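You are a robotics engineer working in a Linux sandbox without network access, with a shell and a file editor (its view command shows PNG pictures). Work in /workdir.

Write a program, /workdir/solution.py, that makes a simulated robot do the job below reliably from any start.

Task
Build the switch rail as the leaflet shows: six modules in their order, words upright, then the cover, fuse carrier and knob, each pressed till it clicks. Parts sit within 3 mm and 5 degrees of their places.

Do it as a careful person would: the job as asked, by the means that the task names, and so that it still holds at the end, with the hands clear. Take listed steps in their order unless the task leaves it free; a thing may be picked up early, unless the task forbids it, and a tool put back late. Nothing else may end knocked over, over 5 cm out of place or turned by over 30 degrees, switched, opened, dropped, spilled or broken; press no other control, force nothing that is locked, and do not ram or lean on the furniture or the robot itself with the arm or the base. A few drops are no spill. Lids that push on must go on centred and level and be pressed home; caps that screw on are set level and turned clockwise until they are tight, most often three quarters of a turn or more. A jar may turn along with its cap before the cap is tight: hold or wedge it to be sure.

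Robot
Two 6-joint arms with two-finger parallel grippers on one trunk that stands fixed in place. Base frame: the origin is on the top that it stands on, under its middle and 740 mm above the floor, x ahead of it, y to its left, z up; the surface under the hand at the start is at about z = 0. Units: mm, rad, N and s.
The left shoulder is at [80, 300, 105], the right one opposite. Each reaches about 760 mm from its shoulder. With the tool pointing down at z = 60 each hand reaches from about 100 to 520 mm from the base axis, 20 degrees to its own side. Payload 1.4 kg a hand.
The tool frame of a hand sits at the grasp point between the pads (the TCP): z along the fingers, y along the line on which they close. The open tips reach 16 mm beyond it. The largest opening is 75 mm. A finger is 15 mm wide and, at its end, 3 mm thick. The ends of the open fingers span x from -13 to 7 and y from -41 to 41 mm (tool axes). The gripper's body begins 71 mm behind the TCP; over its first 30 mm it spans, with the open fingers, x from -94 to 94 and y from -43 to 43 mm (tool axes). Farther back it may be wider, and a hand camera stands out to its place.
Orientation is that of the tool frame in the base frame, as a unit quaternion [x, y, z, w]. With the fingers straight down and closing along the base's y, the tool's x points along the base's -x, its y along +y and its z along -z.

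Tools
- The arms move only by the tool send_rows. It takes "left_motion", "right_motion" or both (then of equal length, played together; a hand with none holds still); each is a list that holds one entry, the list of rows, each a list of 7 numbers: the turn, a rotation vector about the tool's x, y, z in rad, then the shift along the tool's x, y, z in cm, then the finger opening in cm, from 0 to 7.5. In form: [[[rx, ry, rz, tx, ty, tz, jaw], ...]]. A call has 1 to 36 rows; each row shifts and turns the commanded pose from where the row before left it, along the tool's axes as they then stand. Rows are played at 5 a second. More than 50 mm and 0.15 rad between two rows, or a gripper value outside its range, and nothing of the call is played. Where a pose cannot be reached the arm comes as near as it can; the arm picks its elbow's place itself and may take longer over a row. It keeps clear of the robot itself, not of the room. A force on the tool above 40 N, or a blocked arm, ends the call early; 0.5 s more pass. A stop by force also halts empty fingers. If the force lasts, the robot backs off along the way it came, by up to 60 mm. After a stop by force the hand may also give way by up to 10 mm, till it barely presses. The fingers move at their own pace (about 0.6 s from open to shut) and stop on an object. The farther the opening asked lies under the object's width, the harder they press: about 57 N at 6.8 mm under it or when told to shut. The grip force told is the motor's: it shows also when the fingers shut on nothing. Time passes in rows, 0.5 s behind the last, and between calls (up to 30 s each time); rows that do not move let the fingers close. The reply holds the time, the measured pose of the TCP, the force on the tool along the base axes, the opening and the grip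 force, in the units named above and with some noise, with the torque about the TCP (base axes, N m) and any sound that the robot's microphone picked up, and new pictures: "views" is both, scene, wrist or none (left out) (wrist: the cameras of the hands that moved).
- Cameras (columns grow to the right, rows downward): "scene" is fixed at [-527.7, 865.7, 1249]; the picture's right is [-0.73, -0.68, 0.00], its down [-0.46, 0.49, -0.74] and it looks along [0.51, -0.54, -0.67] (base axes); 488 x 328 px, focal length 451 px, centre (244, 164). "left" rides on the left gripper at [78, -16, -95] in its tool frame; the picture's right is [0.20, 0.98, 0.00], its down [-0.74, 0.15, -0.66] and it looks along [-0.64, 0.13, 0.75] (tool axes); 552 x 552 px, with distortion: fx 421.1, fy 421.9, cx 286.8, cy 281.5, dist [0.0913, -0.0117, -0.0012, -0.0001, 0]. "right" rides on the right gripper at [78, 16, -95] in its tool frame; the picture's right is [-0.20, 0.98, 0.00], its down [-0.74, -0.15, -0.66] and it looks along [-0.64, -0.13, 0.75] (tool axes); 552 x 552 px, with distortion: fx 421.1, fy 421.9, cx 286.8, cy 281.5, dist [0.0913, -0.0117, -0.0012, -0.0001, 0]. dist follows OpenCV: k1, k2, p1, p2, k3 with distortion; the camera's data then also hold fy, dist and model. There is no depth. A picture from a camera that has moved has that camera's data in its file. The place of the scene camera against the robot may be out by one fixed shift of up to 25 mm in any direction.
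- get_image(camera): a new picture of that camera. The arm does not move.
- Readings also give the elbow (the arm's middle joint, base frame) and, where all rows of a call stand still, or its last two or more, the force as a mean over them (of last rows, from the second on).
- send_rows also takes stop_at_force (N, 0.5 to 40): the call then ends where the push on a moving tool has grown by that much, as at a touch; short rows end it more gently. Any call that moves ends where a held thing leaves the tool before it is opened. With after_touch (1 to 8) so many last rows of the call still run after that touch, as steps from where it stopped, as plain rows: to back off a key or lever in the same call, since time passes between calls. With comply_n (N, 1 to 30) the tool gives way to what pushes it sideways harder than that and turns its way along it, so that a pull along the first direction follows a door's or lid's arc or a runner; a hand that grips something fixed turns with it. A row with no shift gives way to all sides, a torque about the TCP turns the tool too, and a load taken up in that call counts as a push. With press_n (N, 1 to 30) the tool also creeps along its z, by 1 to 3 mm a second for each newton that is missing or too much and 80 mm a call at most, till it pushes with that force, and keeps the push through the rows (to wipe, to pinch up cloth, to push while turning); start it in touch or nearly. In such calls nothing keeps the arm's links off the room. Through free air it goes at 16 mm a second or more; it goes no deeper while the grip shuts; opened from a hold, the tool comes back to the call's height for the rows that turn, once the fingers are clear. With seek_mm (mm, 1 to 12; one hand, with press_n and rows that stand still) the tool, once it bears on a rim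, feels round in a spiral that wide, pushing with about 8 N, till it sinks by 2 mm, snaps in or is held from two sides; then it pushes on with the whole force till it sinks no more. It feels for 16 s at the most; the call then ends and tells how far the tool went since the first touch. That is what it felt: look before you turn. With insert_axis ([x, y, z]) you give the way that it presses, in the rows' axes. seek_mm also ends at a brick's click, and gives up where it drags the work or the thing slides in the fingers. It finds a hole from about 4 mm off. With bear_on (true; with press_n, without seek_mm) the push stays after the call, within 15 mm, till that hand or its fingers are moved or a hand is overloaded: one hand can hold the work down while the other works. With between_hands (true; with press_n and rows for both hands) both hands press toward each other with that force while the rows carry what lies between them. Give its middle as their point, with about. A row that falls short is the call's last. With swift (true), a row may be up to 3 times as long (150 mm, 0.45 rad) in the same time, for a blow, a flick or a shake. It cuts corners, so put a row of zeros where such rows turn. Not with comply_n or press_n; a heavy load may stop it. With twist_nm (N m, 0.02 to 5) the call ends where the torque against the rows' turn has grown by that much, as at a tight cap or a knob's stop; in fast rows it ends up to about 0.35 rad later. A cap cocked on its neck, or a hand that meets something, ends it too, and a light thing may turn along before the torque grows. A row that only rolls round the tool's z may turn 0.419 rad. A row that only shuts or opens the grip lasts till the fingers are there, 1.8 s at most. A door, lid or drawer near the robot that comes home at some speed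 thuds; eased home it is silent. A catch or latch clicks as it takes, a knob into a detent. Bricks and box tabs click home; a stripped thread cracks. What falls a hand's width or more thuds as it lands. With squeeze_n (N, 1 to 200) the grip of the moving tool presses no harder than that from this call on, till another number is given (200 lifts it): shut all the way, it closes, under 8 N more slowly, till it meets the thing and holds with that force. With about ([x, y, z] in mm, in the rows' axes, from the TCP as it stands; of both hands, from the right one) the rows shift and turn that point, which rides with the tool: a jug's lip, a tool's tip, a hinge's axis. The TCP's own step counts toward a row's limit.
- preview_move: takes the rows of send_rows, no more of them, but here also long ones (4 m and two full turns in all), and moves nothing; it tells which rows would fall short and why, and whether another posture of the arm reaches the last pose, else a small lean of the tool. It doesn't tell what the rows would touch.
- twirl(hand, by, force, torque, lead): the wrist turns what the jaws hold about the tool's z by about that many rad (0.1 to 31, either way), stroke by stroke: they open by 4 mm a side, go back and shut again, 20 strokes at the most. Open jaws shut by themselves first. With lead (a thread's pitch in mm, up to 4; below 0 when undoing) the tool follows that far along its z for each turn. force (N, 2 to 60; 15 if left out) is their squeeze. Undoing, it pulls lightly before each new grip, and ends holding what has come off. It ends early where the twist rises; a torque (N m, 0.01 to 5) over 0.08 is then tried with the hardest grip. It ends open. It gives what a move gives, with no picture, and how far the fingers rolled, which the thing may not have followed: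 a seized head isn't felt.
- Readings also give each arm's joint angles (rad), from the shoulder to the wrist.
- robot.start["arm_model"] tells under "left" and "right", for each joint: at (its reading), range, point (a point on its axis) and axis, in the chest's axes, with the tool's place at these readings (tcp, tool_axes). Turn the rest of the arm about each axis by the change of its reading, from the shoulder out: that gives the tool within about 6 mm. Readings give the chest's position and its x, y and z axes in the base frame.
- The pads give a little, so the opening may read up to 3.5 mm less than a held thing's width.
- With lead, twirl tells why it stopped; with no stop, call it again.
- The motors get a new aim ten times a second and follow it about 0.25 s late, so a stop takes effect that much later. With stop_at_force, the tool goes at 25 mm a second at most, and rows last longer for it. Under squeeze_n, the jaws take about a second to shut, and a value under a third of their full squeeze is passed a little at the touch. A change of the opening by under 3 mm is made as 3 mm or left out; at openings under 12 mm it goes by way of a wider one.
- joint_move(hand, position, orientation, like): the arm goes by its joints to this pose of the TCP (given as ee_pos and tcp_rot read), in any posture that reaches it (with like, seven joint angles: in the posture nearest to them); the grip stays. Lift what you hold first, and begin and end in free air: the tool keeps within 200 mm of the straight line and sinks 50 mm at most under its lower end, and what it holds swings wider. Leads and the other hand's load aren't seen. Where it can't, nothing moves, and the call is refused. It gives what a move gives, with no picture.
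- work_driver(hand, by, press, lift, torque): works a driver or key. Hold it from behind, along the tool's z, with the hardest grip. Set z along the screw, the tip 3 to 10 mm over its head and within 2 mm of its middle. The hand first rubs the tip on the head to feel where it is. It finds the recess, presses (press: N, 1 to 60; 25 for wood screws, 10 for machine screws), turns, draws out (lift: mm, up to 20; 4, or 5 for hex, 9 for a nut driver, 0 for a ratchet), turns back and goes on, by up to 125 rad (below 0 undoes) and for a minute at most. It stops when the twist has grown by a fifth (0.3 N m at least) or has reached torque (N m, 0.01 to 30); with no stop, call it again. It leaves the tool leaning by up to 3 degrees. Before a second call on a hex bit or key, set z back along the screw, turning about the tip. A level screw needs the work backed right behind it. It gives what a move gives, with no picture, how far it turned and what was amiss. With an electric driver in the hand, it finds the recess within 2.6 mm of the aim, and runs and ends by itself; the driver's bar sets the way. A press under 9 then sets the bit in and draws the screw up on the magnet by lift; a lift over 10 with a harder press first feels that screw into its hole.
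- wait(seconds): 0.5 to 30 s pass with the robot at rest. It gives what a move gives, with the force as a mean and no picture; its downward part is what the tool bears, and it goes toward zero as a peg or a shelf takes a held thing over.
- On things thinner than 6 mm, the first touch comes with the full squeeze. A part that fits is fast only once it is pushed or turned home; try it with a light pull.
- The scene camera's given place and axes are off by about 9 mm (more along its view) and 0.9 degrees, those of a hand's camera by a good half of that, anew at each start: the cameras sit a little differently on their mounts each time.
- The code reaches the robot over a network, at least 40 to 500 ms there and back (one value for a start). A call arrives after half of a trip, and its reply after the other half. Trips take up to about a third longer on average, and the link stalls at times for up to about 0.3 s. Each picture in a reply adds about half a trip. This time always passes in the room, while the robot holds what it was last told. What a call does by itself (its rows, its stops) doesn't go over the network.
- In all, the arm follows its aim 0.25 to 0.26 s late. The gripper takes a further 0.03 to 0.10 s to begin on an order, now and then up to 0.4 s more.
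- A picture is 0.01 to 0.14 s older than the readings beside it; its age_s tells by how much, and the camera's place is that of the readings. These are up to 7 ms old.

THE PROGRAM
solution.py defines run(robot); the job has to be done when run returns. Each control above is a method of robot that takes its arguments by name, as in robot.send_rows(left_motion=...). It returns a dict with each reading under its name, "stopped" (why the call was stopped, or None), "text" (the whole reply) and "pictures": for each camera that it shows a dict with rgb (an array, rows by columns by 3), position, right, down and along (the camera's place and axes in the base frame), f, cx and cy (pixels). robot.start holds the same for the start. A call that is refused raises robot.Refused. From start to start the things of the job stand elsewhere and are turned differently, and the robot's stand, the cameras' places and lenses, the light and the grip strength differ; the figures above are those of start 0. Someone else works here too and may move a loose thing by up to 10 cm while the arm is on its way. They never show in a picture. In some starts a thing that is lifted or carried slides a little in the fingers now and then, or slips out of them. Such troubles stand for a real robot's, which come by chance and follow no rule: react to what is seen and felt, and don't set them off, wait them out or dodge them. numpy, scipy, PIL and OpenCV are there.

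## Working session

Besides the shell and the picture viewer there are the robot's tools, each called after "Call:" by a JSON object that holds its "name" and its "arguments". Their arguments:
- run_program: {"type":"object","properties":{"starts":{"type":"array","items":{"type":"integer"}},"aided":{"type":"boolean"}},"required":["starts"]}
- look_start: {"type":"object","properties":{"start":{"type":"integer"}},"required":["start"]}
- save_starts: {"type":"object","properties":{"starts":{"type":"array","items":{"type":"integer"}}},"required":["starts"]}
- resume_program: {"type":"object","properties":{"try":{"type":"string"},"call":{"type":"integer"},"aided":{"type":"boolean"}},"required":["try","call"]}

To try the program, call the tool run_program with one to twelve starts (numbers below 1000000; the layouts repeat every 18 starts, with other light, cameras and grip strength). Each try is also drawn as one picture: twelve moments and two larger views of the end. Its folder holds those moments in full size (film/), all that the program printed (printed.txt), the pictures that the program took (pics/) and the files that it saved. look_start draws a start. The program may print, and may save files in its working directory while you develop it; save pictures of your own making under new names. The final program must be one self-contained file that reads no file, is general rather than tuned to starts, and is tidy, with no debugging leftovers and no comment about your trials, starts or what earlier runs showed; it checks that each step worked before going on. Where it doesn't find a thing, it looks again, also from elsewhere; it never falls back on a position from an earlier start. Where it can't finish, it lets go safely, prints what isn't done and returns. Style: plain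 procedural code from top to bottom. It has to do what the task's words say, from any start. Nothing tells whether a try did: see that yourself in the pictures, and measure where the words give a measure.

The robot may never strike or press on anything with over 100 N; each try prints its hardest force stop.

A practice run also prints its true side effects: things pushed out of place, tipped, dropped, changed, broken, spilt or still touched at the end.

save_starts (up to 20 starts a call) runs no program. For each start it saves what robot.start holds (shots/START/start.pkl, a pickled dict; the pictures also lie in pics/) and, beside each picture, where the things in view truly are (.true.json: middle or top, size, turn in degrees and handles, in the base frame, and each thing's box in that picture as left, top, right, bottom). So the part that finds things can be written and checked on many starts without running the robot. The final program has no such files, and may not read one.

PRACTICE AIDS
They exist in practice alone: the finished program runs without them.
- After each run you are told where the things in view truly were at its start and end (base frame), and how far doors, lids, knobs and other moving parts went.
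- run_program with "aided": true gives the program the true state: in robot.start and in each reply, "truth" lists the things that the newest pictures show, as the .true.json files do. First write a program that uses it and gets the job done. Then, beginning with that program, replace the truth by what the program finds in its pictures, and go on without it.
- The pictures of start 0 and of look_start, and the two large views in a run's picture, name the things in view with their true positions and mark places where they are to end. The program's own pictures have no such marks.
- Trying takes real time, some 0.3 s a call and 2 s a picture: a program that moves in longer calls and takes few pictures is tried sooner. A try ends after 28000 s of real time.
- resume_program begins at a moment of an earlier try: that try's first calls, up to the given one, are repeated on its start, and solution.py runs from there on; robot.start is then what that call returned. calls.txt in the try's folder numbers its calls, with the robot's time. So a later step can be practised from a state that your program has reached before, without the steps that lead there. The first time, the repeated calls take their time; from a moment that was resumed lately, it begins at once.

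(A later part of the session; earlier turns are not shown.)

```bash
cd /workdir/dev; cat src/6_handling.py
```

```text
# ---------------------------------------------------------------- picking and putting down

HELD_FAST = np.array([0.15, 0.1, 0.15, 0.001, 0.001, 0.002])
SLIPPED = np.array([5, 0.3, 5, 0.01, 0.2, 0.02])
REVERSED = {**dict.fromkeys(ROCKERS, HALF_TURN), KNOB: frame(spin(0, np.pi), (0, 0, 18))}


def read_face(job, view, name, pose):
    """Looks for a rocker's word or the knob's bore: 1 if the pose has it right, -1 if reversed, 0 if unclear."""
    M = inv(camera_of(job, view)) @ pose
    side = -1 if name == KNOB and inv(M)[2, 3] < 0 else 1
    M = (M if side > 0 else M @ REVERSED[name]) @ shift(z=corners_of(SHAPES[name])[:, 2].max())
    eye = inv(M)[:3, 3]
    xs, ys = np.meshgrid(np.arange(-7.5, 7.6, 0.25), np.arange(-11, 11.1, 0.25))
    pixels = project(view["K"], apply(M, np.dstack([xs, ys, 0 * xs])))
    if eye[2] / size(eye) ** 2 < 0.5 / 230 or sample(view["free"].astype(np.float32), pixels).min() < 0.9:
        return 0
    face = tones_at(view, pixels)[..., 0]
    ink = abs(face - cv2.GaussianBlur(face, (0, 0), 5))
    if name == KNOB:
        spot = cv2.GaussianBlur(ink, (0, 0), 4)[np.hypot(xs, ys) < 5].max() / (np.median(ink) + 0.5)
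        if spot > 2.5: print("    bore %.2f %.2f" % (spot, np.median(ink)), "slant %.2f" % (eye[2] / size(eye)))  #DBG
        return side * (int(spot < 3) - int(spot > 4))
    below, above = (ink[(abs(xs) > 3) & (abs(xs) < 6.5) & (abs(ys - y) < 3)].mean() for y in (-6, 6))
    if not below > 3 * above: print("    word %.2f %.2f" % (below, above), "slant %.2f" % (eye[2] / size(eye)))  #DBG
    return int(below > 1.8 * above) - int(above > 1.8 * below)


def track(job, view, name, old, span=20):
    """The part's pose as this picture shows it, if it is still near its old one."""
    pose, sure, shown = find_near(job, view, name, old, span)
    trace(job, view, name, pose, "track", sure=sure, shown=shown, moved=offset(old, pose, MIDDLES[name]))  #DBG
    if shown <= 0.3:
        job["sure"].discard(name)
        raise Setback("the %s is hidden from this side" % name)
    if sure <= 0.35:
        forget(job, name, old[:3, 3])
        raise Lost("the %s is not where it was" % name)
    if size(offset(old, pose)[3:]) > 0.35:
        raise Lost("the %s lies differently" % name)
    if recognise(job, view, name, pose) != name:
        raise Lost("that is not the %s" % name)
    way = read_face(job, view, name, pose) if name in REVERSED else 0
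    if way:
        job["read"].add(name)
    if way < 0:
        job["loose"][name] = job["loose"][name] @ REVERSED[name]
        raise Lost("the %s lies the other way round" % name)
    return pose


def fit_load(job, view, start, slack, spans=(12, 8, 5, 3, 2)):
    """Fits the edges of the held part, in the tool's frame."""
    arm = job["arms"][view["hand"]]
    name = arm["load"]["name"]
    return fit_edges([(view, arm["mount"], SHAPES[name], view["free"], ())], start, MIDDLES[name], slack, spans,
                     3 if name == COVER else 1.2)


def see_load(job, view):
    """Finds how the part lies in the fingers, allowing for a turn only if the picture asks for it."""
    arm = job["arms"][view["hand"]]
    load = arm["load"]
    fits = [fit_load(job, view, load["pose"], slack) for slack in (HELD_FAST, SLIPPED)]
    if max(edges for _, edges in fits) < 0.65:
        down = -true_tool(arm, view["q"])[2, :3]
        starts = [nudge(load["pose"], np.r_[down * drop, 0, angle * DEG, 0], np.array([0, 0, 10]))
                  for drop in (0, 4, 8) for angle in (-16, -8, 0, 8, 16)]
        fits += [fit_load(job, view, start, SLIPPED) for start in starts]
    pose, edges = max(fits, key=lambda fit: fit[1] + 0.08 * (fit is fits[0]))
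    paints = paint_agreement(view, arm["mount"], SHAPES[load["name"]], pose, view["free"])[1]
    trace(job, view, load["name"], true_tool(arm, view["q"]) @ pose, "load", edges=edges, e0=fits[0][1], e1=fits[1][1], paints=paints, moved=offset(load["pose"], pose, MIDDLES[load["name"]]), w=view["opening"])  #DBG
    if edges * np.sqrt(paints) < 0.35 or abs(view["opening"] - load["width"]) > 3:
        raise Setback("the %s does not lie in the fingers as it should" % load["name"])
    load["pose"], load["edges"] = pose, edges


def load_steady(job, view):
    """Whether the part still lies in the fingers as last seen, whatever is behind it."""
    load = job["arms"][view["hand"]]["load"]
    pose, edges = fit_load(job, view, load["pose"], HELD_FAST / 4, (3, 2))
    trace(job, view, load["name"], true_tool(job["arms"][view["hand"]], view["q"]) @ pose, "steady", edges=edges, moved=offset(load["pose"], pose, MIDDLES[load["name"]]), w=view["opening"])  #DBG
    return edges > 0.55 * load["edges"] and size(offset(load["pose"], pose, MIDDLES[load["name"]])[:3]) < 0.9


def settle(job, hand, goal, tolerance=1.0):
    """Glides to the goal and makes up for the joints' friction."""
    for _ in range(4):
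        if not glide(job, hand, goal, stop_at_force=15):
            raise Setback("the %s hand met something" % hand)
        miss = offset(tool_now(job, hand), goal)
        if size(miss[:3]) < tolerance and size(miss[3:]) < 0.015:
            return
    print("    UNSETTLED", miss * [1, 1, 1, 57, 57, 57], angles_now(job, hand), reach(job["arms"][hand], goal), job["reply"][hand + "_wrist_force"])  #DBG
    if size(miss[:3]) > 3:
        raise Setback("the %s hand does not get there" % hand)


def pick(job, hand, name, grasp):
    """Steers the open fingers round the part by sight, shuts them and lifts it a little."""
    arm = job["arms"][hand]
    park(job, OTHER[hand])
    arm["jaw"] = grasp["opening"]
    pose = planned = job["loose"][name]
    travel(job, hand, hover_over(pose @ grasp["pose"]))
    for _ in range(3):
        view = look(job, hand)
        pose = track(job, view, name, pose)
        goal, change = pose @ grasp["pose"], offset(planned, pose, MIDDLES[name])
        if size(change[:2]) > 10 or size(change[3:]) > 0.1:
            costs = grasp_costs(job, name, job["loose"][name][None], all_blocks(job, name), 7)
            if np.isinf(costs[0, grasp["number"]]):
                raise Lost("the %s has to be taken in another way" % name)
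        miss = offset(tool_now(job, hand), hover_over(goal))
        if size(miss[:3]) < 3.5 and size(miss[3:]) < 0.04:
            break
        glide(job, hand, hover_over(goal), stop_at_force=20)
    take_stock(job, view, name)
    if name not in job["loose"] or clearance(goal, hand_balls(grasp["opening"]), part_blocks(job, name)) < -6:
        raise Setback("something is in the way of taking the %s" % name)
    settle(job, hand, goal, 1.5)
    view = look(job, hand)
    if refine(job, view, name, pose)[2] > 0.4:
        pose = track(job, view, name, pose, 5)
    if size(offset(tool_now(job, hand), pose @ grasp["pose"])[:3]) > 1.3:
        settle(job, hand, pose @ grasp["pose"], 1.2)
    if grasp["final"] and name in REVERSED and name not in job["read"]:
        raise Setback("it does not show which way round the %s lies" % name)
    if grasp["final"] and name in MODULES:
        arm["jaw"] = grasp["width"] + 7
        send(job, hand, still(job, hand, 5), press_n=3)
    held = inv(tool_now(job, hand)) @ pose
    width = set_jaw(job, hand, 0)
    print("    closed", width, offset(inv(grasp["pose"]), held) * [1, 1, 1, 57, 57, 57])  #DBG
    if not -4 < width - grasp["width"] < 2:
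        set_jaw(job, hand, grasp["opening"])
        raise Setback("the fingers did not close properly on the %s" % name)
    squared = offset(held, inv(grasp["pose"]), -held[:3, :3].T @ held[:3, 3]) * [0, 1, 0, 1, 0, 1]
    arm["load"] = dict(name=name, pose=nudge(held, squared, np.zeros(3)), width=width, grasp=grasp)
    del job["loose"][name]
    job["t0"] = job["reply"]["t"]  #DBG
    if not glide(job, hand, hover_over(tool_now(job, hand))) or abs(width_now(job, hand) - width) > 3:
        raise Setback("the %s did not come along" % name)


def let_go(job, hand, pose):
    """Opens the fingers from the part, which stays at the pose, and draws them back."""
    arm = job["arms"][hand]
    set_jaw(job, hand, arm["load"]["grasp"]["width"] + 14)
    job["loose"][arm["load"]["name"]], arm["load"] = pose, None
    glide(job, hand, hover_over(tool_now(job, hand)))


def lower(job, hand, target):
    """Lowers the held part until it touches the mat at the target pose, and lets go."""
    load = job["arms"][hand]["load"]
    goal = target @ inv(load["pose"])
    for _ in range(2):
        if not glide(job, hand, shift(z=8) @ goal, stop_at_force=12):
            break
    else:
        glide(job, hand, shift(z=-9) @ goal, stop_at_force=6)
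    pose = tool_now(job, hand) @ load["pose"]
    print("    put", offset(target, pose) * [1, 1, 1, 57, 57, 57], job["reply"][hand + "_wrist_force"])  #DBG
    if not job["reply"]["stopped"] and (pose - target)[2, 3] > 3:
        raise Setback("the %s hand does not get down to the mat" % hand)
    let_go(job, hand, at_rest(load["name"], shift(*(pose - target)[:2, 3]) @ target))


def put_down(job, hand, target):
    """Carries the held part to a pose on the mat, sets it down and looks at it."""
    load = job["arms"][hand]["load"]
    travel(job, hand, hover_over(target @ inv(load["pose"])))
    view = look(job, hand)
    see_load(job, view)
    take_stock(job, view)
    if gaps(apply(target, edge_samples(SHAPES[load["name"]], 15)[0]), part_blocks(job)).min() < 6:
        raise Setback("the place for the %s is not free" % load["name"])
    lower(job, hand, target)
    track(job, look(job, hand), load["name"], job["loose"][load["name"]])


def back_off(job, hand):
    """After a setback: notes whether the hand has lost its part, and lifts the hand clear."""
    arm = job["arms"][hand]
    if send(job, hand, still(job, hand, 3))["stopped"]:
        send(job, hand, still(job, hand, 3))
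    if arm["load"] is not None and width_now(job, hand) < min(arm["load"]["width"] - 2, 4):
        print("    SLIP", arm["load"]["name"], "at", tool_now(job, hand)[:3, 3], "after %.1f s" % (job["reply"]["t"] - job.get("t0", 0)))  #DBG
        forget(job, arm["load"]["name"], tool_now(job, hand)[:3, 3])
        job["dropped"].add(arm["load"]["name"])
        job["failures"][arm["load"]["name"]][:] = 0
        arm["load"] = None
    if tool_now(job, hand)[2, 3] < 110:
        glide(job, hand, hover_over(tool_now(job, hand)), stop_at_force=30)


def empty_hands(job):
    """Sets down on a free spot whatever a hand still holds."""
    for hand, arm in job["arms"].items():
        if arm["load"] is not None:
            target = spare_place(job, hand)
            travel(job, hand, shift(z=10) @ hover_over(target @ inv(arm["load"]["pose"])))
            lower(job, hand, target)
```

```bash
cd /workdir/dev; cat src/7_fitting.py src/9_run.py
```

```text
# ---------------------------------------------------------------- pressing parts home

# How far each part sinks from the mouth of its seat; the opening and height at which the tips press on it.
DEPTHS = {**dict.fromkeys(MODULES, 22), COVER: 9, CARRIER: 8, KNOB: 12}
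SHOULDERS = {**dict.fromkeys(MODULES, (37, 24)), COVER: (44, 8), CARRIER: (12, 19), KNOB: (12, 18)}


def see_seat(job, view, name, part, rail):
    """The rail's pose as a close picture shows it round the part, which is at the pose `part`."""
    camera = camera_of(job, view)
    free = view["free"] & ~silhouette(view, SHAPES[name], inv(camera) @ part, 7)
    mouth = SEATS[name][:3, 3] + [0, 0, DEPTHS[name]]
    pose, agreement = fit_edges([(view, camera, rail_pieces(job), free, ())], rail, mouth,
                                np.r_[4, 4, 4, [0.02] * 3], (16, 12, 8, 5, 3, 2), 2)
    trace(job, view, "rail", pose, "rail", ag=agreement, moved=offset(job["rail"], pose, mouth), part=offset(SEATS[name], inv(pose) @ part))  #DBG
    if agreement < 0.5:
        raise Setback("the seat of the %s does not show clearly" % name)
    return pose


def feel_in(job, hand, name, seat):
    """Lowers the part lightly, aiming anew after each miss, until it sinks into the seat (a pose as seen)."""
    held, depth = job["arms"][hand]["load"]["pose"], DEPTHS[name]
    places = np.dstack(np.meshgrid(*[np.arange(-3, 3.1, 0.25)] * 2))
    belief = np.exp(-np.linalg.norm(places, axis=2) / 0.6)
    where = lambda: (inv(seat) @ tool_now(job, hand) @ held)[:3, 3]
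    for _ in range(6):
        aim = places.reshape(-1, 2)[cv2.GaussianBlur(belief, (0, 0), 2).argmax()]
        for height in (4.5, 3, 1.5):
            glide(job, hand, seat @ shift(*aim, depth + height) @ inv(held))
        send(job, hand, still(job, hand, 6), press_n=5)
        print("    probe", aim, where(), job["reply"].get(hand + "_mean force"))  #DBG
        if where()[2] < (depth + 0.3 if name == CARRIER else 0.85 * depth - 0.5):
            send(job, hand, still(job, hand, 8), press_n=12 if name == CARRIER else 8)
            print("    slid", where())  #DBG
            if where()[2] < 0.6 * depth:
                return True
        belief *= 1 - 0.85 * np.exp(-np.square(places - where()[:2]).sum(2) / 0.8)
    glide(job, hand, seat @ shift(z=38) @ inv(held))
    return False


def enter(job, hand, name):
    """Steers the held part into the mouth of its seat; returns the rail's pose as seen, and the seat in it."""
    arm, rail = job["arms"][hand], job["rail"]
    load, seats = arm["load"], seats_of(name)
    seats = seats[across(seats @ inv(load["pose"]))]
    q, margin = reach(arm, shift(z=38) @ rail @ seats @ inv(load["pose"]))
    seat = seats[(np.minimum(margin, 0.4) + np.minimum(room_gauge(job, hand)(q).min(1), 10) / 100).argmax()]
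    above = lambda height, aside=0: rail @ shift(0, aside, height) @ seat @ inv(load["pose"])
    for _ in range(5):
        sides = np.array([above(38, aside) for aside in (-75, 75)])
        q, margin = reach(arm, sides)
        ease = np.minimum(margin, 0.2) * 5 + np.minimum(room_gauge(job, hand)(q).min(1), 12) / 10
        travel(job, hand, sides[(ease - np.abs(q - angles_now(job, hand)).max(1) / 2).argmax()])
        see_load(job, look(job, hand))
        for height in (38, 20 if name == COVER else DEPTHS[name] + 5):
            if not glide(job, hand, above(height), 25):
                raise Setback("the %s hand was stopped on its way to the seat" % hand)
            view = look(job, hand)
            if not load_steady(job, view):
                glide(job, hand, above(38))
                break
            if height == 38 or name != COVER:
                rail = see_seat(job, view, name, tool_now(job, hand) @ load["pose"], rail)
        else:
            if feel_in(job, hand, name, rail @ seat):
                return rail, seat
    raise Setback("the %s does not go into its seat" % name)


def press(job, hand, clicks):
    """Presses down, harder and harder, until there have been more than so many clicks."""
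    for force in (20, 30):
        if job["clicks"] <= clicks:
            send(job, hand, still(job, hand, 10), press_n=force)
            print("    pressed", force, tool_now(job, hand)[:3, 3], job["reply"][hand + "_wrist_force"])  #DBG
    if job["clicks"] <= clicks:
        send(job, hand, [[0, 0, 0, 0, 0, 0.12, job["arms"][hand]["jaw"] / 10]] * 20)
        print("    pushed", tool_now(job, hand)[:3, 3], job["reply"][hand + "_wrist_force"])  #DBG


def see_in_seat(job, hand, name, rail, seat):
    """How high a part that was let go stands above its seat, or None if it does not show in it."""
    view = look(job, hand)
    try:
        rail = see_seat(job, view, name, rail @ seat, rail)
    except Setback:
        return None
    sight = (view, camera_of(job, view), SHAPES[name], view["free"], moved(rail_pieces(job), rail))
    fits = [fit_edges([sight], rail @ shift(z=z) @ seat, MIDDLES[name], np.r_[0.05, 0.05, 4, [0.002] * 3],
                      (8, 5, 3, 2), 1.5) for z in np.arange(0, DEPTHS[name] + 3, 3)]
    pose, edges = max(fits, key=lambda fit: fit[1] + 0.05 * (fit is fits[0]))
    trace(job, view, name, pose, "seat", edges=edges, off=offset(seat, inv(rail) @ pose))  #DBG
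    return (inv(rail) @ pose - seat)[2, 3] if edges > 0.35 else None


def press_on_top(job, hand, name, seat, grip, clicks):
    """Presses with the fingertips, turned as in the grip, on a part in its seat; returns how high it stays."""
    opening, height = SHOULDERS[name]
    goal = seat @ frame(grip[:3, :3], (0, 0, height + TIP))
    set_jaw(job, hand, opening)
    settle(job, hand, shift(z=DEPTHS[name] + 2) @ goal)
    send(job, hand, still(job, hand, 12), press_n=5)
    press(job, hand, clicks)
    height = (tool_now(job, hand) - goal)[2, 3]
    glide(job, hand, hover_over(goal))
    return height


def reverse_cover(job, hand):
    """Sets the cover down and notes that it lies upside down: its faces look alike, but only one way up clicks."""
    back_off(job, hand)
    empty_hands(job)
    if COVER in job["loose"]:
        job["loose"][COVER] = job["loose"][COVER] @ COVER_REVERSED


def insert(job, hand, name):
    """Puts the held part in its seat and presses it till it has clicked and sits home."""
    load, clicks = job["arms"][hand]["load"], job["clicks"]
    rail, seat = enter(job, hand, name)
    if name in MODULES:
        set_jaw(job, hand, SHOULDERS[name][0])
    press(job, hand, clicks)
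    height = (inv(rail) @ tool_now(job, hand) @ load["pose"] - seat)[2, 3]
    print("    down", offset(seat, inv(rail) @ tool_now(job, hand) @ load["pose"]) * [1, 1, 1, 57, 57, 57])  #DBG
    if job["clicks"] <= clicks and name not in MODULES:
        if name == COVER and height < 2:
            reverse_cover(job, hand)
        raise Setback("the %s does not click" % name)
    send(job, hand, still(job, hand, 4), press_n=3)
    let_go(job, hand, job["rail"] @ shift(z=max(0, height + 3)) @ seat)
    job["dropped"].add(name)
    seen = see_in_seat(job, hand, name, rail, seat)
    for _ in range(3):
        if job["clicks"] <= clicks and seen is not None:
            height = press_on_top(job, hand, name, rail @ seat, load["grasp"]["pose"], clicks)
            seen = see_in_seat(job, hand, name, rail, seat)
    clicked, felt_home, seen_home = job["clicks"] > clicks, height < 2, seen is not None and seen < 1.5
    if np.count_nonzero([clicked, felt_home, seen_home]) < 2:
        raise Setback("the %s has not gone home" % name)
    del job["loose"][name]
    job["seated"].append(name)
    job["dropped"].discard(name)
# ---------------------------------------------------------------- the job

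def new_job(robot):
    """What is known to begin with; until the leaflet is found, it may stand anywhere ahead of the hands."""
    job = dict(robot=robot, reply=robot.start, arms={hand: read_arm(robot.start, hand) for hand in HANDS},
               rail=None, sightings=[], doubt=None, loose={}, seated=[], clicks=0, read=set(),
               sure=set(), dropped=set(), wanted=None, eyes=[], stages=[],
               failures={name: np.zeros(2 * len(GRASPS[name])) for name in PARTS},
               floor=70, dice=np.random.default_rng(0))
    front = 30 + max(tool_now(job, hand)[0, 3] for hand in HANDS)
    job["furniture"] = [("leaflet", frame(spin(2, -90 * DEG), (front, y, 0))) for y in (-600, -300, 0, 300, 600)]
    return job


def fit_part(job, name):
    """Finds a part, regrasps it as needed and seats it, starting afresh after each setback."""
    job["stages"] = []
    for _ in range(30):
        grasp = None
        try:
            empty_hands(job)
            locate(job, [name])
            taken, hand, grasp, target = next_step(job, name)
            print("PLAN", taken, hand, grasp["width"], grasp["opening"], "tilt %.0f" % (np.arccos(-(job["loose"][taken] @ grasp["pose"])[2, 2]) / DEG), job["loose"][taken][:2, 3], "->", "seat" if target is None else (target[:2, 3], target[2, 2].round()), "c%.1f" % job["dbg1"])  #DBG
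            pick(job, hand, taken, grasp)
            if target is None:
                insert(job, hand, name)
                return
            job["stages"].append(target)
            put_down(job, hand, target)
            job["failures"][taken] /= 2
        except Unseen:
            raise
        except Setback as why:
            print("Trying again: %s." % why)
            on_setback(job, why)  #DBG
            if grasp is not None:
                blame(job, taken, grasp, 0.4 if isinstance(why, Lost) else 2.5)
            for hand in HANDS:
                back_off(job, hand)
    raise Setback("the %s could not be fitted" % name)


def withdraw(job):
    """Leaves both hands empty and away from the rail."""
    for _ in range(4):
        try:
            empty_hands(job)
            for hand in HANDS:
                park(job, hand)
            return
        except (Setback, job["robot"].Refused):
            for hand in HANDS:
                back_off(job, hand)


def run(robot):
    """Fits the parts in the leaflet's order and tells how far it got."""
    job = new_job(robot)
    try:
        survey(job)
        with suppress(Unseen):  # A part that does not show now is looked for again when its turn comes.
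            locate(job, PARTS)
        checkpoint(job, "survey")  #DBG
        for name in PARTS:
            fit_part(job, name)
            checkpoint(job, "c%d" % PARTS.index(name))  #DBG
    except (Setback, robot.Refused) as why:
        print("Giving up: %s." % why)
    withdraw(job)
    left = [name for name in PARTS if name not in job["seated"]]
    print("Not fitted: %s." % ", ".join(left) if left else "All nine parts are fitted.")
```

```bash
cd /workdir/dev; cat src/2_arms.py
```

```text
# ---------------------------------------------------------------- arms

HOME = np.array([0, 0, np.pi / 2, np.pi / 2, np.pi / 2, 0])
PARKED = np.array([-0.8, -0.2, 1.85, 1.25, np.pi / 2, 0])
JOINT_AXES = (2, 1, 1, 1, 0, 2)


def read_pose(reply, hand):
    return frame(Rotation.from_quat(reply[hand + "_tcp_rot"]).as_matrix(), reply[hand + "_ee_pos"])


def given_camera(picture):
    axes = np.c_[picture["right"], picture["down"], picture["along"]]
    return frame(Rotation.from_matrix(axes).as_matrix(), picture["position"])


def read_arm(start, hand):
    """The arm's geometry at the HOME angles, with room for its calibration."""
    model, joints = start["arm_model"][hand], [0, 1, 3, 4, 5, 6]
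    chest = np.array(start["chest position"])
    points, axes = np.array(model["point"])[joints] + chest, np.array(model["axis"])[joints]
    M = np.eye(4)
    for i, angle in enumerate(HOME - np.array(model["at"])[joints]):
        step = nudge(np.eye(4), np.r_[0, 0, 0, axes[i] * angle], points[i])
        points[i], axes[i], M = apply(M, points[i]), M[:3, :3] @ axes[i], M @ step
    mount = inv(read_pose(start, hand)) @ given_camera(start["pictures"][hand])
    return dict(points=points, signs=np.round(axes.sum(1)), limits=np.array(model["range"])[joints],
                tool=frame(DOWN, apply(M, np.array(model["tcp"]) + chest)), given_mount=mount,
                mount=mount, errors=np.zeros(15), jaw=75.0, mat=None, view=None, load=None)


def chain(arm, q):
    """The tool's pose and each joint's point and axis at the joint angles q."""
    M, points, axes = frame(p=np.zeros(q.shape[:-1] + (3,))), [], []
    for i, (point, axis, sign) in enumerate(zip(arm["points"], JOINT_AXES, arm["signs"])):
        points.append(apply(M, point))
        axes.append(M[..., :3, axis] * sign)
        R = spin(axis, sign * (q[..., i] - HOME[i]))
        M = M @ frame(R, point - R @ point)
    return M @ arm["tool"], np.stack(points, -2), np.stack(axes, -2)


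def solve(arm, G):
    """The joint angles for tool poses G, and how far from full stretch the arm is."""
    p = arm["points"]
    wrist = np.array([p[5, 0], p[0, 1], p[4, 2]])
    R = G[..., :3, :3] @ DOWN
    W = G[..., :3, 3] + R @ (wrist - arm["tool"][:3, 3]) - [p[0, 0], p[0, 1], 0]
    yaw = np.arctan2(W[..., 1], W[..., 0])
    R = spin(2, -yaw) @ R
    pitch, roll = np.arctan2(R[..., 0, 2], R[..., 2, 2]), np.arctan2(R[..., 1, 0], R[..., 1, 1])
    lean = -np.arcsin(np.clip(R[..., 1, 2], -1, 1))
    base, upper, fore, hand = (v[2] + 1j * v[0] for v in (p[1], p[2] - p[1], p[3] - p[2], wrist - p[3]))
    span = W[..., 2] + 1j * (np.hypot(W[..., 0], W[..., 1]) + p[0, 0]) - base - hand * np.exp(1j * pitch)
    bend = (abs(span) ** 2 - abs(upper) ** 2 - abs(fore) ** 2) / (2 * abs(upper) * abs(fore))
    elbow = np.arccos(np.clip(bend, -1, 1)) - np.angle(fore / upper)
    shoulder = np.angle(span / (upper + fore * np.exp(1j * elbow)))
    angles = np.stack([yaw, shoulder, elbow, pitch - shoulder - elbow, lean, roll], -1)
    return HOME + arm["signs"] * angles, 2 * (1 - abs(bend))


def trim_of(arm):
    """The errors are six of the joints, a shift and a turn of the tool, and a shift of the whole arm."""
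    return frame(turn(arm["errors"][9:12]), arm["errors"][6:9])


def true_tool(arm, q):
    """Where the tool really is when the motors read q."""
    return shift(*arm["errors"][12:]) @ chain(arm, q + arm["errors"][:6])[0] @ trim_of(arm)


def reach(arm, G):
    """The motor angles that really put the tool at G, and their margin to the arm's limits."""
    q, slack = solve(arm, shift(*-arm["errors"][12:]) @ G @ inv(trim_of(arm)))
    q = q - arm["errors"][:6]
    return q, np.minimum(slack, np.minimum(q - arm["limits"][:, 0], arm["limits"][:, 1] - q).min(-1))


def angles_now(job, hand):
    return solve(job["arms"][hand], read_pose(job["reply"], hand))[0]


def tool_now(job, hand):
    return true_tool(job["arms"][hand], angles_now(job, hand))


def width_now(job, hand):
    return job["reply"][hand + "_grip_width"]


# ---------------------------------------------------------------- clearance

def hand_balls(opening):
    """Balls (x, y, z, radius) that cover the gripper, its camera and the wrist."""
    balls = []
    for z in (TIP, 11, 6, 0, -6, -12, -22, -32, -42, -52, -62):
        back = np.interp(-z, [-TIP, 13, 52, 70], [-6, -30, -65, -94])
        thick = np.interp(-z, [-TIP, 13, 52], [3, 7.7, 24.5])
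        balls += [(x, s * (opening / 2 + y), z, 0.07 * (TIP - z)) for s in (-1, 1)
                  for x in (6, (6 + back) / 2, back) for y in ([thick] if z < 0 else [0, thick])]
    balls += [(x, y, -84, 22) for x in (-80, -50, -20, 8) for y in (-52, -18, 18, 52)]
    balls += [(86, y, -109, 26) for y in (-16, 16)]
    return np.array(balls + [(45, 0, -118, 24), (-55, 0, -125, 50), (-44, 0, -195, 85)])


def block(M, pieces):
    """The box round some pieces, as (pose, half sizes, rounding)."""
    corners = corners_of(pieces)
    return M @ frame(p=middle_of(pieces)), np.ptp(corners, axis=0) / 2, 0


def rod(a, b, radius):
    """The block that holds all points within the radius of the line from a to b."""
    a, b = np.array(a, float), np.array(b, float)
    R = Rotation.align_vectors([b - a], [[0, 0, 1]])[0].as_matrix()
    return frame(R, (a + b) / 2), np.array([0, 0, size(b - a) / 2]), radius


def trunk_blocks(job):
    """The robot's mast, and the posts and feet of its arms."""
    blocks = [rod((0, 0, -50), (0, 0, 400), 54)]
    for arm in job["arms"].values():
        x, y, _ = arm["points"][0]
        blocks += [rod((x, y, -50), (x + 10, y, 110), 36), (shift(x, y), np.array([40, 102, 8]), 0)]
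    return blocks


def furniture_blocks(job):
    """The trunk, the cartons, and the leaflet with the space behind its middle."""
    blocks = trunk_blocks(job)
    for kind, M in job["furniture"]:
        if kind == "leaflet":
            face = M @ frame(spin(0, -26.1 * DEG)) @ shift(z=130)
            blocks += [(face @ shift(y=y), np.array([x, y, 170]), 0) for x, y in ((213, 3), (150, 60))]
        else:
            blocks.append(block(M, SHAPES[kind]))
    return blocks


def fixed_blocks(job):
    """The furniture, and the rail with what it holds."""
    blocks, rail = furniture_blocks(job), SHAPES["rail"]
    if job["rail"] is not None:
        blocks += [block(job["rail"], pieces) for pieces in (rail[:9], rail[10:11], rail[13:15], rail[15:])]
        blocks += [block(job["rail"] @ SEATS[name], SHAPES[name]) for name in job["seated"]]
    return blocks


def part_blocks(job, but=None):
    return [block(M, SHAPES[name]) for name, M in job["loose"].items() if name != but]


def all_blocks(job, but=None):
    return fixed_blocks(job) + part_blocks(job, but)


def arm_blocks(job, hand, q=None):
    """An arm as an obstacle to the other one, as it stands or at the motor angles q."""
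    tool, joints, _ = chain(job["arms"][hand], angles_now(job, hand) if q is None else q)
    return [rod(joints[1], joints[2], 50), rod(joints[2], joints[3], 50), rod(joints[3], joints[5], 70),
            (tool @ shift(0, 0, -60), np.array([105, 65, 75]), 0)]


def gaps(points, blocks):
    """The distance of each point from the nearest block, up to 150 mm."""
    flat = points.reshape(-1, 3).astype(np.float32)
    out = np.full(len(flat), 150, np.float32)
    for M, half, rounding in blocks:
        local = np.abs((flat - M[:3, 3].astype(np.float32)) @ M[:3, :3].astype(np.float32))
        x, y, z = (local[:, i] - np.float32(half[i]) for i in range(3))
        outside = np.sqrt(np.maximum(x, 0) ** 2 + np.maximum(y, 0) ** 2 + np.maximum(z, 0) ** 2)
        out = np.minimum(out, outside + np.minimum(np.maximum(np.maximum(x, y), z), 0) - rounding)
    return out.reshape(points.shape[:-1])


def clearance(G, balls, blocks):
    """For each tool pose, the smallest gap between the balls and the blocks or, the tips apart, the mat."""
    points = apply(G, balls[:, :3])
    above = np.where(balls[:, 3] < 1.5, 150, points[..., 2] - 6 * (balls[:, 3] > 10))
    return (np.minimum(gaps(points, blocks), above) - balls[:, 3]).min(-1)


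def own_gap(arm, q, G):
    """The gap between the gripper and the space that the robot keeps round its upper arm and both posts."""
    joints = chain(arm, q)[1]
    points = apply(G, [(x, s * y, z) for x, y, z in ((68, 12, -119), (-10, 44, -56), (-69, 41, -93), (0, 0, 8))
                       for s in (-1, 1)])
    foot, other = (joints[..., :1, :] * [1, side, 0] for side in (1, -1))
    gap = 100 * (2.85 - q[..., 2])
    for a, b, radius in ((joints[..., 1:2, :], joints[..., 2:3, :], 76), (foot, foot + [0, 0, 102], 89),
                         (other, other + [0, 0, 150], 105)):
        along = ((points - a) * (b - a)).sum(-1, keepdims=True) / np.square(b - a).sum(-1, keepdims=True)
        gap = np.minimum(gap, np.linalg.norm(points - a - np.clip(along, 0, 1) * (b - a), axis=-1).min(-1) - radius)
    return gap


# ---------------------------------------------------------------- moves

def send(job, hand, rows, **options):
    """Plays rows, keeps the readings and counts the catches that are heard to take and to let go."""
    for first in range(0, len(rows), 36):
        part = [[float(v) for v in row] for row in rows[first:first + 36]]
        job["reply"] = job["robot"].send_rows(**{hand + "_motion": [part]}, **options)
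        heard = job["reply"].get("heard", "")
        job["clicks"] += heard.count("snap") + heard.count("click") - heard.count("pop")
        if job["reply"].get("heard") or job["reply"]["stopped"]: print("    t%.0f" % job["reply"]["t"], job["reply"].get("heard"), (job["reply"]["stopped"] or "")[:110], job["reply"][hand + "_wrist_force"])  #DBG
        if "short" in job["reply"]["text"]: print("    SHORT", [l[:170] for l in job["reply"]["text"].split("\n") if "short" in l], angles_now(job, hand))  #DBG
        if job["reply"]["stopped"]:
            break
    return job["reply"]


def still(job, hand, count):
    """Rows in which the tool does not move."""
    return [[0, 0, 0, 0, 0, 0, job["arms"][hand]["jaw"] / 10]] * count


def rows_through(job, hand, path, pace):
    """Rows from where the motors stand through the motor angles in path, pace mm at most each."""
    poses = chain(job["arms"][hand], np.array([angles_now(job, hand), *path]))[0]
    rows = []
    for A, B in zip(poses, poses[1:]):
        twist, step = rotvec(A[:3, :3].T @ B[:3, :3]), B[:3, 3] - A[:3, 3]
        count = int(max(size(twist) / 0.14, size(step) / pace)) + 1
        for i in range(count):
            R = A[:3, :3] @ turn(twist * i / count)
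            rows.append([*twist / count, *R.T @ step / count / 10, job["arms"][hand]["jaw"] / 10])
    return rows


def glide(job, hand, goal, pace=12, **options):
    """Moves the tool straight to a nearby pose; tells whether it got there without a stop."""
    arm = job["arms"][hand]
    q = np.clip(reach(arm, goal)[0], *arm["limits"].T)
    return not send(job, hand, rows_through(job, hand, [q], pace) + still(job, hand, 1), **options)["stopped"]


def set_jaw(job, hand, opening):
    """Opens or shuts the fingers; returns the opening that they come to."""
    job["arms"][hand]["jaw"] = float(np.clip(opening, 0, 75))
    send(job, hand, still(job, hand, 3))
    return width_now(job, hand)


def moving_balls(job, hand):
    """The gripper's balls, with those of the part that it holds."""
    arm = job["arms"][hand]
    balls, load = hand_balls(max(width_now(job, hand), arm["jaw"])), arm["load"]
    if load is not None:
        points = apply(load["pose"], edge_samples(SHAPES[load["name"]], 25)[0])
        balls = np.vstack([balls, np.c_[points, np.full(len(points), 2.0)]])
    return balls


def room_gauge(job, hand, other=None):
    """A function that tells, for motor angles, the gripper's gaps to things, the mat and its own arm."""
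    arm = job["arms"][hand]
    blocks = all_blocks(job) + arm_blocks(job, OTHER[hand], other)
    balls = moving_balls(job, hand)

    def room(q):
        G = true_tool(arm, q)
        points = apply(G, balls[:, :3])
        return np.c_[(gaps(points, blocks) - balls[:, 3]).min(1),
                     (points[..., 2] - balls[:, 3]).min(1) - job["floor"], own_gap(arm, q, G)]
    return room


def route(job, hand, goal):
    """Motor angles along a short and clear way to the goal, through raised or random postures."""
    arm, room, weights = job["arms"][hand], room_gauge(job, hand), np.array([1, 1, 1, 0.6, 0.6, 0.4])
    ends = np.array([angles_now(job, hand), reach(arm, goal)[0]])
    raised = reach(arm, np.array([shift(z=z) @ G for G in (tool_now(job, hand), goal) for z in (20, 45, 80, 130)]))[0]
    drawn = ends[0] + job["dice"].random((200, 1)) * (ends[1] - ends[0]) + job["dice"].normal(0, 0.33, (200, 6))
    vias = np.clip(np.vstack([raised, drawn]), arm["limits"][:, 0] + 0.03, arm["limits"][:, 1] - 0.03)
    vias = vias[(room(vias).min(1) > 12) & (room(vias)[:, 1] < 220) & (reach(arm, true_tool(arm, vias))[1] > 0.02)]
    nodes, at_ends = np.vstack([ends, vias[:70]]), room(ends)

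    def leg(i, j):
        count = int(np.abs((nodes[j] - nodes[i]) * weights).max() / 0.03) + 1
        return np.linspace(nodes[i], nodes[j], count + 1)[1:]

    def shortfall(path):
        from_ends = np.abs(path[:, None] - ends).max(2, keepdims=True) * 60 + at_ends - 1
        return max(0, (np.minimum(from_ends.min(1), 12) - room(path)).max())

    costs = np.linalg.norm((nodes[:, None] - nodes) * weights, axis=2) + 0.05
    checked, best = {}, (np.inf, None)
    for _ in range(150):
        onward, way = dijkstra(costs, indices=1, return_predecessors=True)[1], [0]
        while way[-1] != 1:
            way.append(onward[way[-1]])
        legs = list(zip(way, way[1:]))
        fresh = [pair for pair in legs if pair not in checked]
        for i, j in fresh:
            checked[i, j] = checked[j, i] = shortfall(leg(i, j))
            costs[i, j] = costs[j, i] = costs[i, j] + checked[i, j] / 3
        if max(checked[pair] for pair in legs) < 7:
            best = min(best, (sum(costs[pair] for pair in legs), legs))
        if not fresh:
            break
    if best[1] is None:
        raise Setback("no clear way for the %s hand" % hand)
    return [q for pair in best[1] for q in leg(*pair)[::-2][::-1]]


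def travel(job, hand, goal):
    """Moves the tool to the goal round everything that is known to be in the way."""
    rows = rows_through(job, hand, route(job, hand, goal), 40)
    stopped = send(job, hand, rows + still(job, hand, 1))["stopped"]
    miss = offset(tool_now(job, hand), goal)
    if stopped or size(miss[:3]) > 15 or size(miss[3:]) > 0.1:
        raise Setback("the %s hand did not get there (%s)" % (hand, stopped or "it fell short"))


def park(job, hand):
    """Folds an arm away on its own side."""
    if np.abs(angles_now(job, hand) - PARKED).max() > 0.1:
        travel(job, hand, true_tool(job["arms"][hand], PARKED))
```

```bash
cd /workdir/dev; cat src/5_plan.py; grep -n -B8 -A12 "passed its limit" ../runs/056_start140/log.txt | cut -c1-220
```

```text
# ---------------------------------------------------------------- planning regrasps

YAWS = np.arange(24) * 15 * DEG
ACROSS = 1.42  # Swung farther inward than this, an arm comes too near the trunk.
COVER_REVERSED = frame(spin(0, np.pi), (0, 0, 8))
LEANS = [(0, 0)] + [(axis, sign * angle * DEG) for angle in (12, 28) for axis in (1, 0) for sign in (1, -1)]


def grasps_round(axis, point, width, depth, angles, cost=0.0, final=False):
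    """Grasps that close along one of the part's axes at a point, the tips going depth mm past it."""
    level = [spin(2, 90 * DEG), np.eye(3), spin(1, 90 * DEG) @ spin(2, 90 * DEG)][axis] @ DOWN
    return [dict(pose=frame(spin(axis, angle * DEG) @ level @ spin(2, roll), point) @ shift(z=depth - TIP),
                 width=width, cost=cost, final=final) for angle in angles for roll in (0, np.pi)]


def grasps_of(name):
    """The ways to hold a part; with the final ones it can be pressed into its seat."""
    around, leans = np.arange(-180, 180, 7.5), np.arange(-30, 31, 15)
    if name in MODULES:
        height = corners_of(SHAPES[name])[:, 2].max()
        return (grasps_round(1, (0, 0, 25), 32, 0, [0], final=True)
                + grasps_round(1, (0, 0, 23), 46, 6, around)
                + grasps_round(0, (0, 0, 23), 28, 6, around, 0.5)
                + grasps_round(1, (0, 0, 23), 46, -2, [*leans - 82, *leans + 82], 1.5)
                + grasps_round(2, (0, 0, height / 2), height, 4, around[::2], 1.5))
    if name == CARRIER:
        return (grasps_round(1, (0, 0, 11), 27, 0, [0], final=True)
                + grasps_round(1, (0, 0, 13), 27, 3, around, 0.3)
                + grasps_round(0, (0, 0, 13), 16, 3, around, 0.5)
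                + [grasp for y in (-8, 8) for grasp in grasps_round(0, (0, y, 12.5), 16, 0, leans, 1.5)])
    if name == KNOB:
        level = (grasps_round(1, (0, 0, 6), 27, 0, [0], final=True)
                 + grasps_round(1, (0, 0, 9), 27, 3, [-30, -15, 15, 30, 180]))
        return ([dict(grasp, pose=frame(spin(2, yaw)) @ grasp["pose"]) for grasp in level for yaw in YAWS[:12]]
                + grasps_round(1, (0, 0, 9), 27, 4, around, 0.3))
    square = [grasp for x in (0, -PITCH, PITCH) for grasp in
              grasps_round(1, (x, 0, 2), 58, 0, [0], abs(x) / 30, final=True)
              + grasps_round(1, (x, 0, 3.5), 58, 0, leans / 1.5, 0.3 + abs(x) / 30)
              + grasps_round(0, (x, 0, 3.5), 5, 0, leans / 1.5, 1 + abs(x) / 30)]
    slanted = grasps_round(0, (0, 0, 4), 5, -2.5, [-52.5, -45, -37.5, 37.5, 45, 52.5], 1)
    grasps = square + [grasp for grasp in slanted if grasp["pose"][2, 0] < 0]
    return grasps + [dict(grasp, pose=COVER_REVERSED @ grasp["pose"], final=False) for grasp in grasps]


GRASPS = {name: grasps_of(name) for name in PARTS}


def hover_over(G):
    """The tool's pose a little way back and up from G."""
    return shift(z=8) @ G @ shift(z=-27)


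def grasp_costs(job, name, poses, blocks, spare=14):
    """How awkward each grasp is, by (pose of the part, hand and grasp); inf where it can't be done.

    The fingers open spare mm wider than the part.
    """
    grasps, tables = GRASPS[name], []
    held, widths = np.array([grasp["pose"] for grasp in grasps]), np.array([grasp["width"] for grasp in grasps])
    ends = np.array([apply(M, list(product((-6, 6), (-opening / 2, opening / 2), [TIP])))
                     for M, opening in zip(held, widths + spare)])
    lowest = (ends @ poses[:, 2, :3].T + poses[:, 2, 3]).min(1).T
    askew = abs(poses[:, 2, :3] @ held[:, :3, 1].T)
    i, j = np.nonzero((poses[:, 2, :3] @ held[:, :3, 2].T < -0.6) & (askew < 0.55) & (lowest > 1.4))
    G = poses[i] @ held[j]
    for hand, arm in job["arms"].items():
        around = blocks + arm_blocks(job, OTHER[hand], PARKED)
        (q, margin), (hover_q, hover_margin) = reach(arm, G), reach(arm, hover_over(G))
        margin = np.minimum(margin, hover_margin)
        own = np.min([own_gap(arm, q, G), own_gap(arm, hover_q, hover_over(G)), 100 * (ACROSS - q[:, 0])], axis=0)
        gap = np.full(len(G), -np.inf)
        for width in np.unique(widths):
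            rows = (widths[j] == width) & (margin > 0.01) & (own > -8)
            gap[rows] = clearance(G[rows], hand_balls(width + spare), around)
        rows = gap > -4
        eyes, points = apply(hover_over(G[rows]), arm["mount"][:3, 3]), G[rows, :3, 3]
        hidden = gaps(points + (eyes - points) * np.linspace(0.15, 0.7, 8)[:, None, None], blocks).min(0) < 0
        table = np.full((len(poses), len(grasps)), np.inf)
        table[i[rows], j[rows]] = (7 * np.exp(-gap[rows] / 3.5) + 8 * np.exp(-own[rows] / 9) + 2 * hidden
                                   + 4 * np.exp(-margin[rows] / 0.07) + G[rows, 2, 2] + 1)
        tables.append(table + 10 * np.maximum(askew - 0.15, 0) + [grasp["cost"] for grasp in grasps])
    return np.hstack(tables)


def staging_poses(job, name, now, blocks):
    """Poses at free spots of the mat, at every yaw: upright, on the nearer side, and lying as now.

    Also returns how cramped each is.
    """
    grid = np.array([(x, y, 10.0) for x in range(110, 450, 15) for y in range(-450, 451, 15)])
    stretch = np.min([np.hypot(*(grid - arm["points"][0])[:, :2].T) for arm in job["arms"].values()], axis=0)
    room, spots = np.minimum(gaps(grid, blocks), 110) - abs(stretch - 290) / 4, []
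    while len(spots) < 26 and room.max() > 20:
        spots.append(grid[room.argmax()] * [1, 1, 0])
        room[np.linalg.norm(grid - grid[room.argmax()], axis=1) < 55] = 0
    side = max([2] if name in (COVER, KNOB) else [1, 2], key=lambda rest: RESTS[name][rest, 2, :3] @ now[2, :3])
    rests = RESTS[name][sorted({0, nearest_rest(name, now), side})]
    poses = np.vstack([frame(spin(2, YAWS), spot) @ rest for spot in spots for rest in rests])
    outline = edge_samples([box(*np.ptp(corners_of(SHAPES[name]), axis=0)[:2], 0, 8, MAT)], 40)[0]
    gap = gaps(apply(poses, outline), blocks).min(-1)
    repeats = sum((abs(poses - old) < [0.3, 0.3, 0.3, 30]).all((1, 2)) for old in job["stages"])
    return poses, np.where(gap > 18, 3 * np.exp(-gap / 20) + 3 * repeats, np.inf)


def seats_of(name):
    """The poses in the rail's frame at which the part is right."""
    return SEATS[name] @ frame(spin(2, [0] if name in ROCKERS else YAWS if name == KNOB else [0, np.pi]))


def across(tools):
    """Whether the fingers close across the rail, well away from the neighbours, at poses in its frame."""
    return abs(tools[..., 0, 1]) < 0.55


def releases(job, name, poses, blocks, leans):
    """The poses tipped by each lean, from which the part falls into them, and the costs of each grasp there."""
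    middle = shift(*MIDDLES[name])
    steepest = np.where(poses[:, 2, 2] > 0.9, 1 if name == KNOB else 0.3, 0 if name == COVER else 1)
    tipped = np.array([poses @ middle @ frame(spin(axis, angle)) @ inv(middle) for axis, angle in leans])
    tipped[..., 2, 3] -= apply(tipped, corners_of(SHAPES[name]))[..., 2].min(-1)
    extras = [np.where(abs(angle) > steepest, np.inf, 15 * abs(angle)) for _, angle in leans]
    return tipped, np.array([in_batches(lambda some: grasp_costs(job, name, some, blocks), leaning, 96) + extra[:, None]
                             for leaning, extra in zip(tipped, extras)], np.float32)


def spare_place(job, hand):
    """A free place near the hand at which it can set down what it holds."""
    load, tool, blocks = job["arms"][hand]["load"], tool_now(job, hand), all_blocks(job)
    poses, cramp = staging_poses(job, load["name"], tool @ load["pose"], blocks)
    cramp += np.linalg.norm(poses[:, :3, 3] - tool[:3, 3], axis=1) / 100 + job["dice"].random(len(poses))
    for leans in (LEANS[:1], LEANS):
        tipped, costs = releases(job, load["name"], poses, blocks, leans)
        costs = costs[..., load["grasp"]["number"]] + cramp
        if np.isfinite(costs.min()):
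            return tipped[np.unravel_index(costs.argmin(), costs.shape)]
    raise Setback("there is no place to set the %s down" % load["name"])


def best_regrasp(job, name, first, finish, blocks, leans):
    """The cost, first grasp and next pose of the best way to the seat that sets the part down on the way."""
    poses, cramp = staging_poses(job, name, job["loose"][name], blocks)
    tipped, costs = releases(job, name, poses, blocks, leans)
    taking, putting = costs[0] + cramp[:, None] + job["failures"][name] / 2, costs.min(0) + cramp[:, None]
    regrasp = lambda to_go: np.minimum(to_go, 3 + (taking + (putting + to_go[:, None]).min(0)).min(1))
    to_go = regrasp(regrasp(regrasp((taking + finish).min(1))))
    if name in ROCKERS and name not in job["read"]:
        upright = poses[:, 2, 2] > 0.9
        either = (to_go + np.roll(to_go.reshape(-1, len(YAWS)), len(YAWS) // 2, axis=1).ravel()) / 2
        to_go = np.where(upright, either, regrasp(regrasp(regrasp(np.where(upright, either, np.inf)))))
    ends = job["loose"][name], job["rail"] @ SEATS[name]
    way = sum(np.linalg.norm(poses[:, :3, 3] - end[:3, 3], axis=1) for end in ends)
    total = 3 + first + putting + (to_go + way / 500)[:, None]
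    spot, choice = np.unravel_index(total.argmin(), total.shape)
    return total[spot, choice], choice, tipped[costs[:, spot, choice].argmin(), spot]


def plan(job, name, aside=False):
    """The next step of the best way to seat the part: hand, grasp, and where to put it (None: its seat).

    With aside, the part is to be set down first in any case. Returns None if there is no way.
    """
    pose, blocks, grasps = job["loose"][name], all_blocks(job, name), GRASPS[name]
    fit = across(seats_of(name)[:, None] @ [grasp["pose"] for grasp in grasps]) & [grasp["final"] for grasp in grasps]
    seating = grasp_costs(job, name, job["rail"] @ seats_of(name), furniture_blocks(job))
    finish = np.where(np.tile(fit, 2), seating, np.inf).min(0)
    wide, narrow = (grasp_costs(job, name, pose[None], blocks, spare)[0] for spare in (14, 7))
    first = np.minimum(wide, narrow + 1) + job["failures"][name]
    ways = [(np.inf if aside else (first + finish).min(), (first + finish).argmin(), None)]
    for leans, enough in ((LEANS[:1], 3), (LEANS, 15)):
        if min(way[0] for way in ways) > first.min() + enough:
            ways.append(best_regrasp(job, name, first, finish, blocks, leans))
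    cost, choice, target = min(ways, key=lambda way: way[0])
    if np.isinf(cost):
        return None
    job["dbg"], job["dbg1"] = cost, first[choice]  #DBG
    grasp = grasps[choice % len(grasps)]
    opening = grasp["width"] + (14 if wide[choice] <= narrow[choice] + 1 else 7)
    return HANDS[choice // len(grasps)], dict(grasp, opening=opening, number=choice), target


def next_step(job, name):
    """The part to take next, and how: the part itself or, if it is hemmed in, a neighbour."""
    step = plan(job, name)
    if step is not None:
        return name, *step
    points = apply(job["loose"][name], edge_samples(SHAPES[name], 15)[0])
    distance = lambda other: gaps(points, [block(job["loose"][other], SHAPES[other])]).min()
    for other in sorted(set(job["loose"]) - {name}, key=distance):
        step = plan(job, other, aside=True) if distance(other) < 40 else None
        if step is not None:
            return other, *step
    job["sure"].discard(name)
    raise Setback("there is no way to take the %s where it lies" % name)


def blame(job, name, grasp, cost):
    """Makes a grasp that has failed, and those like it, cost more for that hand."""
    alike = [np.trace(other["pose"][:3, :3] @ grasp["pose"][:3, :3].T) for other in GRASPS[name]]
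    failures = job["failures"][name].reshape(2, -1)
    failures[grasp["number"] // len(alike)] += cost * np.clip(2 * np.array(alike) - 5, 0, 1)
104-    closed 45.0 [-1.05  0.44 -0.43 -0.05 -0.2   0.08]
105- 65 t563 l blue f load edges=0.95 e0=0.95 e1=0.95 paints=0.93 moved=[0.4 0.0 0.2 -0.0 -0.0 0.0] w=45.00
106-    t569 None stopped in row 2 (left hand): the force on the tool changed by as much as was asked; the commanded pose now li [0.5, 0.0, -0.7]
107-    put [ 2.5  -1.13  0.88 -0.41 -0.59  0.33] [0.5, 0.0, -0.7]
108- 66 t572 l blue f track sure=0.93 shown=1 moved=[-2.2 -0.0 0.9 0.5 0.1 0.3]
109-PLAN blue fridge module left 32 46 tilt 0 [245.3  433.86] -> seat c0.1
110- 67 t582 l blue f track sure=0.96 shown=1 moved=[1.5 -0.6 1.5 0.4 0.2 -0.3]
111- 68 t586 l blue f track sure=0.95 shown=0.98 moved=[-0.1 -0.3 -0.4 0.0 0.0 0.1]
112:    t590 None stopped in row 1 (left hand): the force on the tool passed its limit at 53 N (the readings are from after the  [-1.1, -0.3, 0.7]
113-    closed 30.9 [ 0.5   0.37 -2.6   0.21 -0.01  0.13]
114- 69 t604 l blue f load edges=0.90 e0=0.80 e1=0.90 paints=0.93 moved=[1.4 -0.1 0.7 0.2 -0.6 -0.5] w=30.90
115- 70 t606 l blue f steady edges=0.64 moved=[-0.0 -0.0 -0.0 0.0 0.0 0.0] w=30.90
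116- 71 t606 l rail rail ag=0.90 moved=[0.6 0.6 0.5 -0.2 0.7 -0.1] part=[3.0 0.3 36.4 0.9 -0.3 -0.1]
117- 72 t608 l blue f steady edges=0.77 moved=[0.0 -0.0 0.0 0.0 -0.0 0.0] w=30.90
118- 73 t608 l rail rail ag=0.91 moved=[0.2 0.8 0.3 -0.2 0.7 -0.0] part=[-1.8 0.1 28.5 -0.1 0.7 -0.3]
119-    probe [0. 0.] [ 0.61  0.08 14.18] [0.56, -0.39, 1.86]
120-    slid [ 0.47 -0.06  8.1 ]
121-    t620 snap  [0.9, -3.1, 22.3]
122-    pressed 20 [303.72  74.14  58.43] [0.9, -3.1, 22.3]
123-    down [-0.65  1.1  -0.94  0.87 -0.13  0.03]
124- 74 t625 l rail rail ag=0.94 moved=[-0.1 0.2 1.0 -0.3 0.7 -0.1] part=[-0.7 0.3 -0.7 -0.0 0.1 0.1]
```

```bash
cd /workdir/dev; grep -n -B8 -A6 "met something" ../runs/056_start144/log.txt | cut -c1-240; ls ../runs | tail -30
```

```text
206-    pressed 20 [ 300.67 -220.53   57.54] [1.1, 2.2, 20.9]
207-    down [ 1.07 -0.42  0.04  0.3  -0.35 -0.03]
208-118 t874 r rail rail ag=0.96 moved=[0.8 -1.0 0.2 0.2 1.0 -0.1] part=[-0.0 0.1 -0.5 0.0 -0.3 179.9]
209-119 t874 r grey d seat edges=0.52 off=[-0.0 0.0 -0.5 -0.0 0.0 0.0]
210-checkpoint c5 t 873.5 cpu 196 wall 1309
211-PLAN cover right 58 72 tilt 0 [383.73  11.24] -> seat c2.0
212-120 t880 r cover track sure=0.97 shown=1 moved=[-2.5 -0.5 0.8 0.4 0.4 0.2]
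213-    t883 None stopped in row 5 (right hand): the force on the tool changed by as much as was asked; the commanded pose now l [-0.3, -0.7, 2.3]
214:Trying again: the right hand met something.
215-checkpoint sb2 t 883.3 cpu 197 wall 1318
216-PLAN cover right 58 72 tilt 0 [381.22  10.73] -> seat c4.7
217-121 t893 r cover track sure=0.98 shown=1 moved=[-0.0 0.5 0.6 0.5 0.5 0.0]
218-    t896 None stopped in row 4 (right hand): the force on the tool changed by as much as was asked; the commanded pose now l [-1.9, -0.5, -0.5]
219:Trying again: the right hand met something.
220-checkpoint sb3 t 896.1 cpu 201 wall 1332
221-PLAN cover left 58 72 tilt 0 [381.17  11.25] -> (array([230., 105.]), np.float64(1.0)) c1.1
222-122 t918 l cover track sure=0.95 shown=1 moved=[-2.7 -0.5 -3.5 -0.1 0.7 -0.5]
223-123 t920 l cover track sure=0.94 shown=1 moved=[-0.8 -0.8 -0.3 0.0 0.2 -0.1]
224-124 t924 l cover track sure=0.79 shown=1 moved=[0.0 -0.5 0.5 -0.2 0.0 0.1]
225-    closed 57.1 [ 0.27  0.19 -1.07  0.07 -0.11 -0.09]
050_start121
050_start122
050_start123
050_start124
050_start125
051_start123
052_start116
053_start126
053_start127
053_start128
053_start129
053_start130
053_start131
053_start132
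053_start133
053_start134
053_start135
054_start134
055_start134
055_start152
056_start136
056_start137
056_start138
056_start139
056_start140
056_start141
056_start142
056_start143
056_start144
056_start145
```

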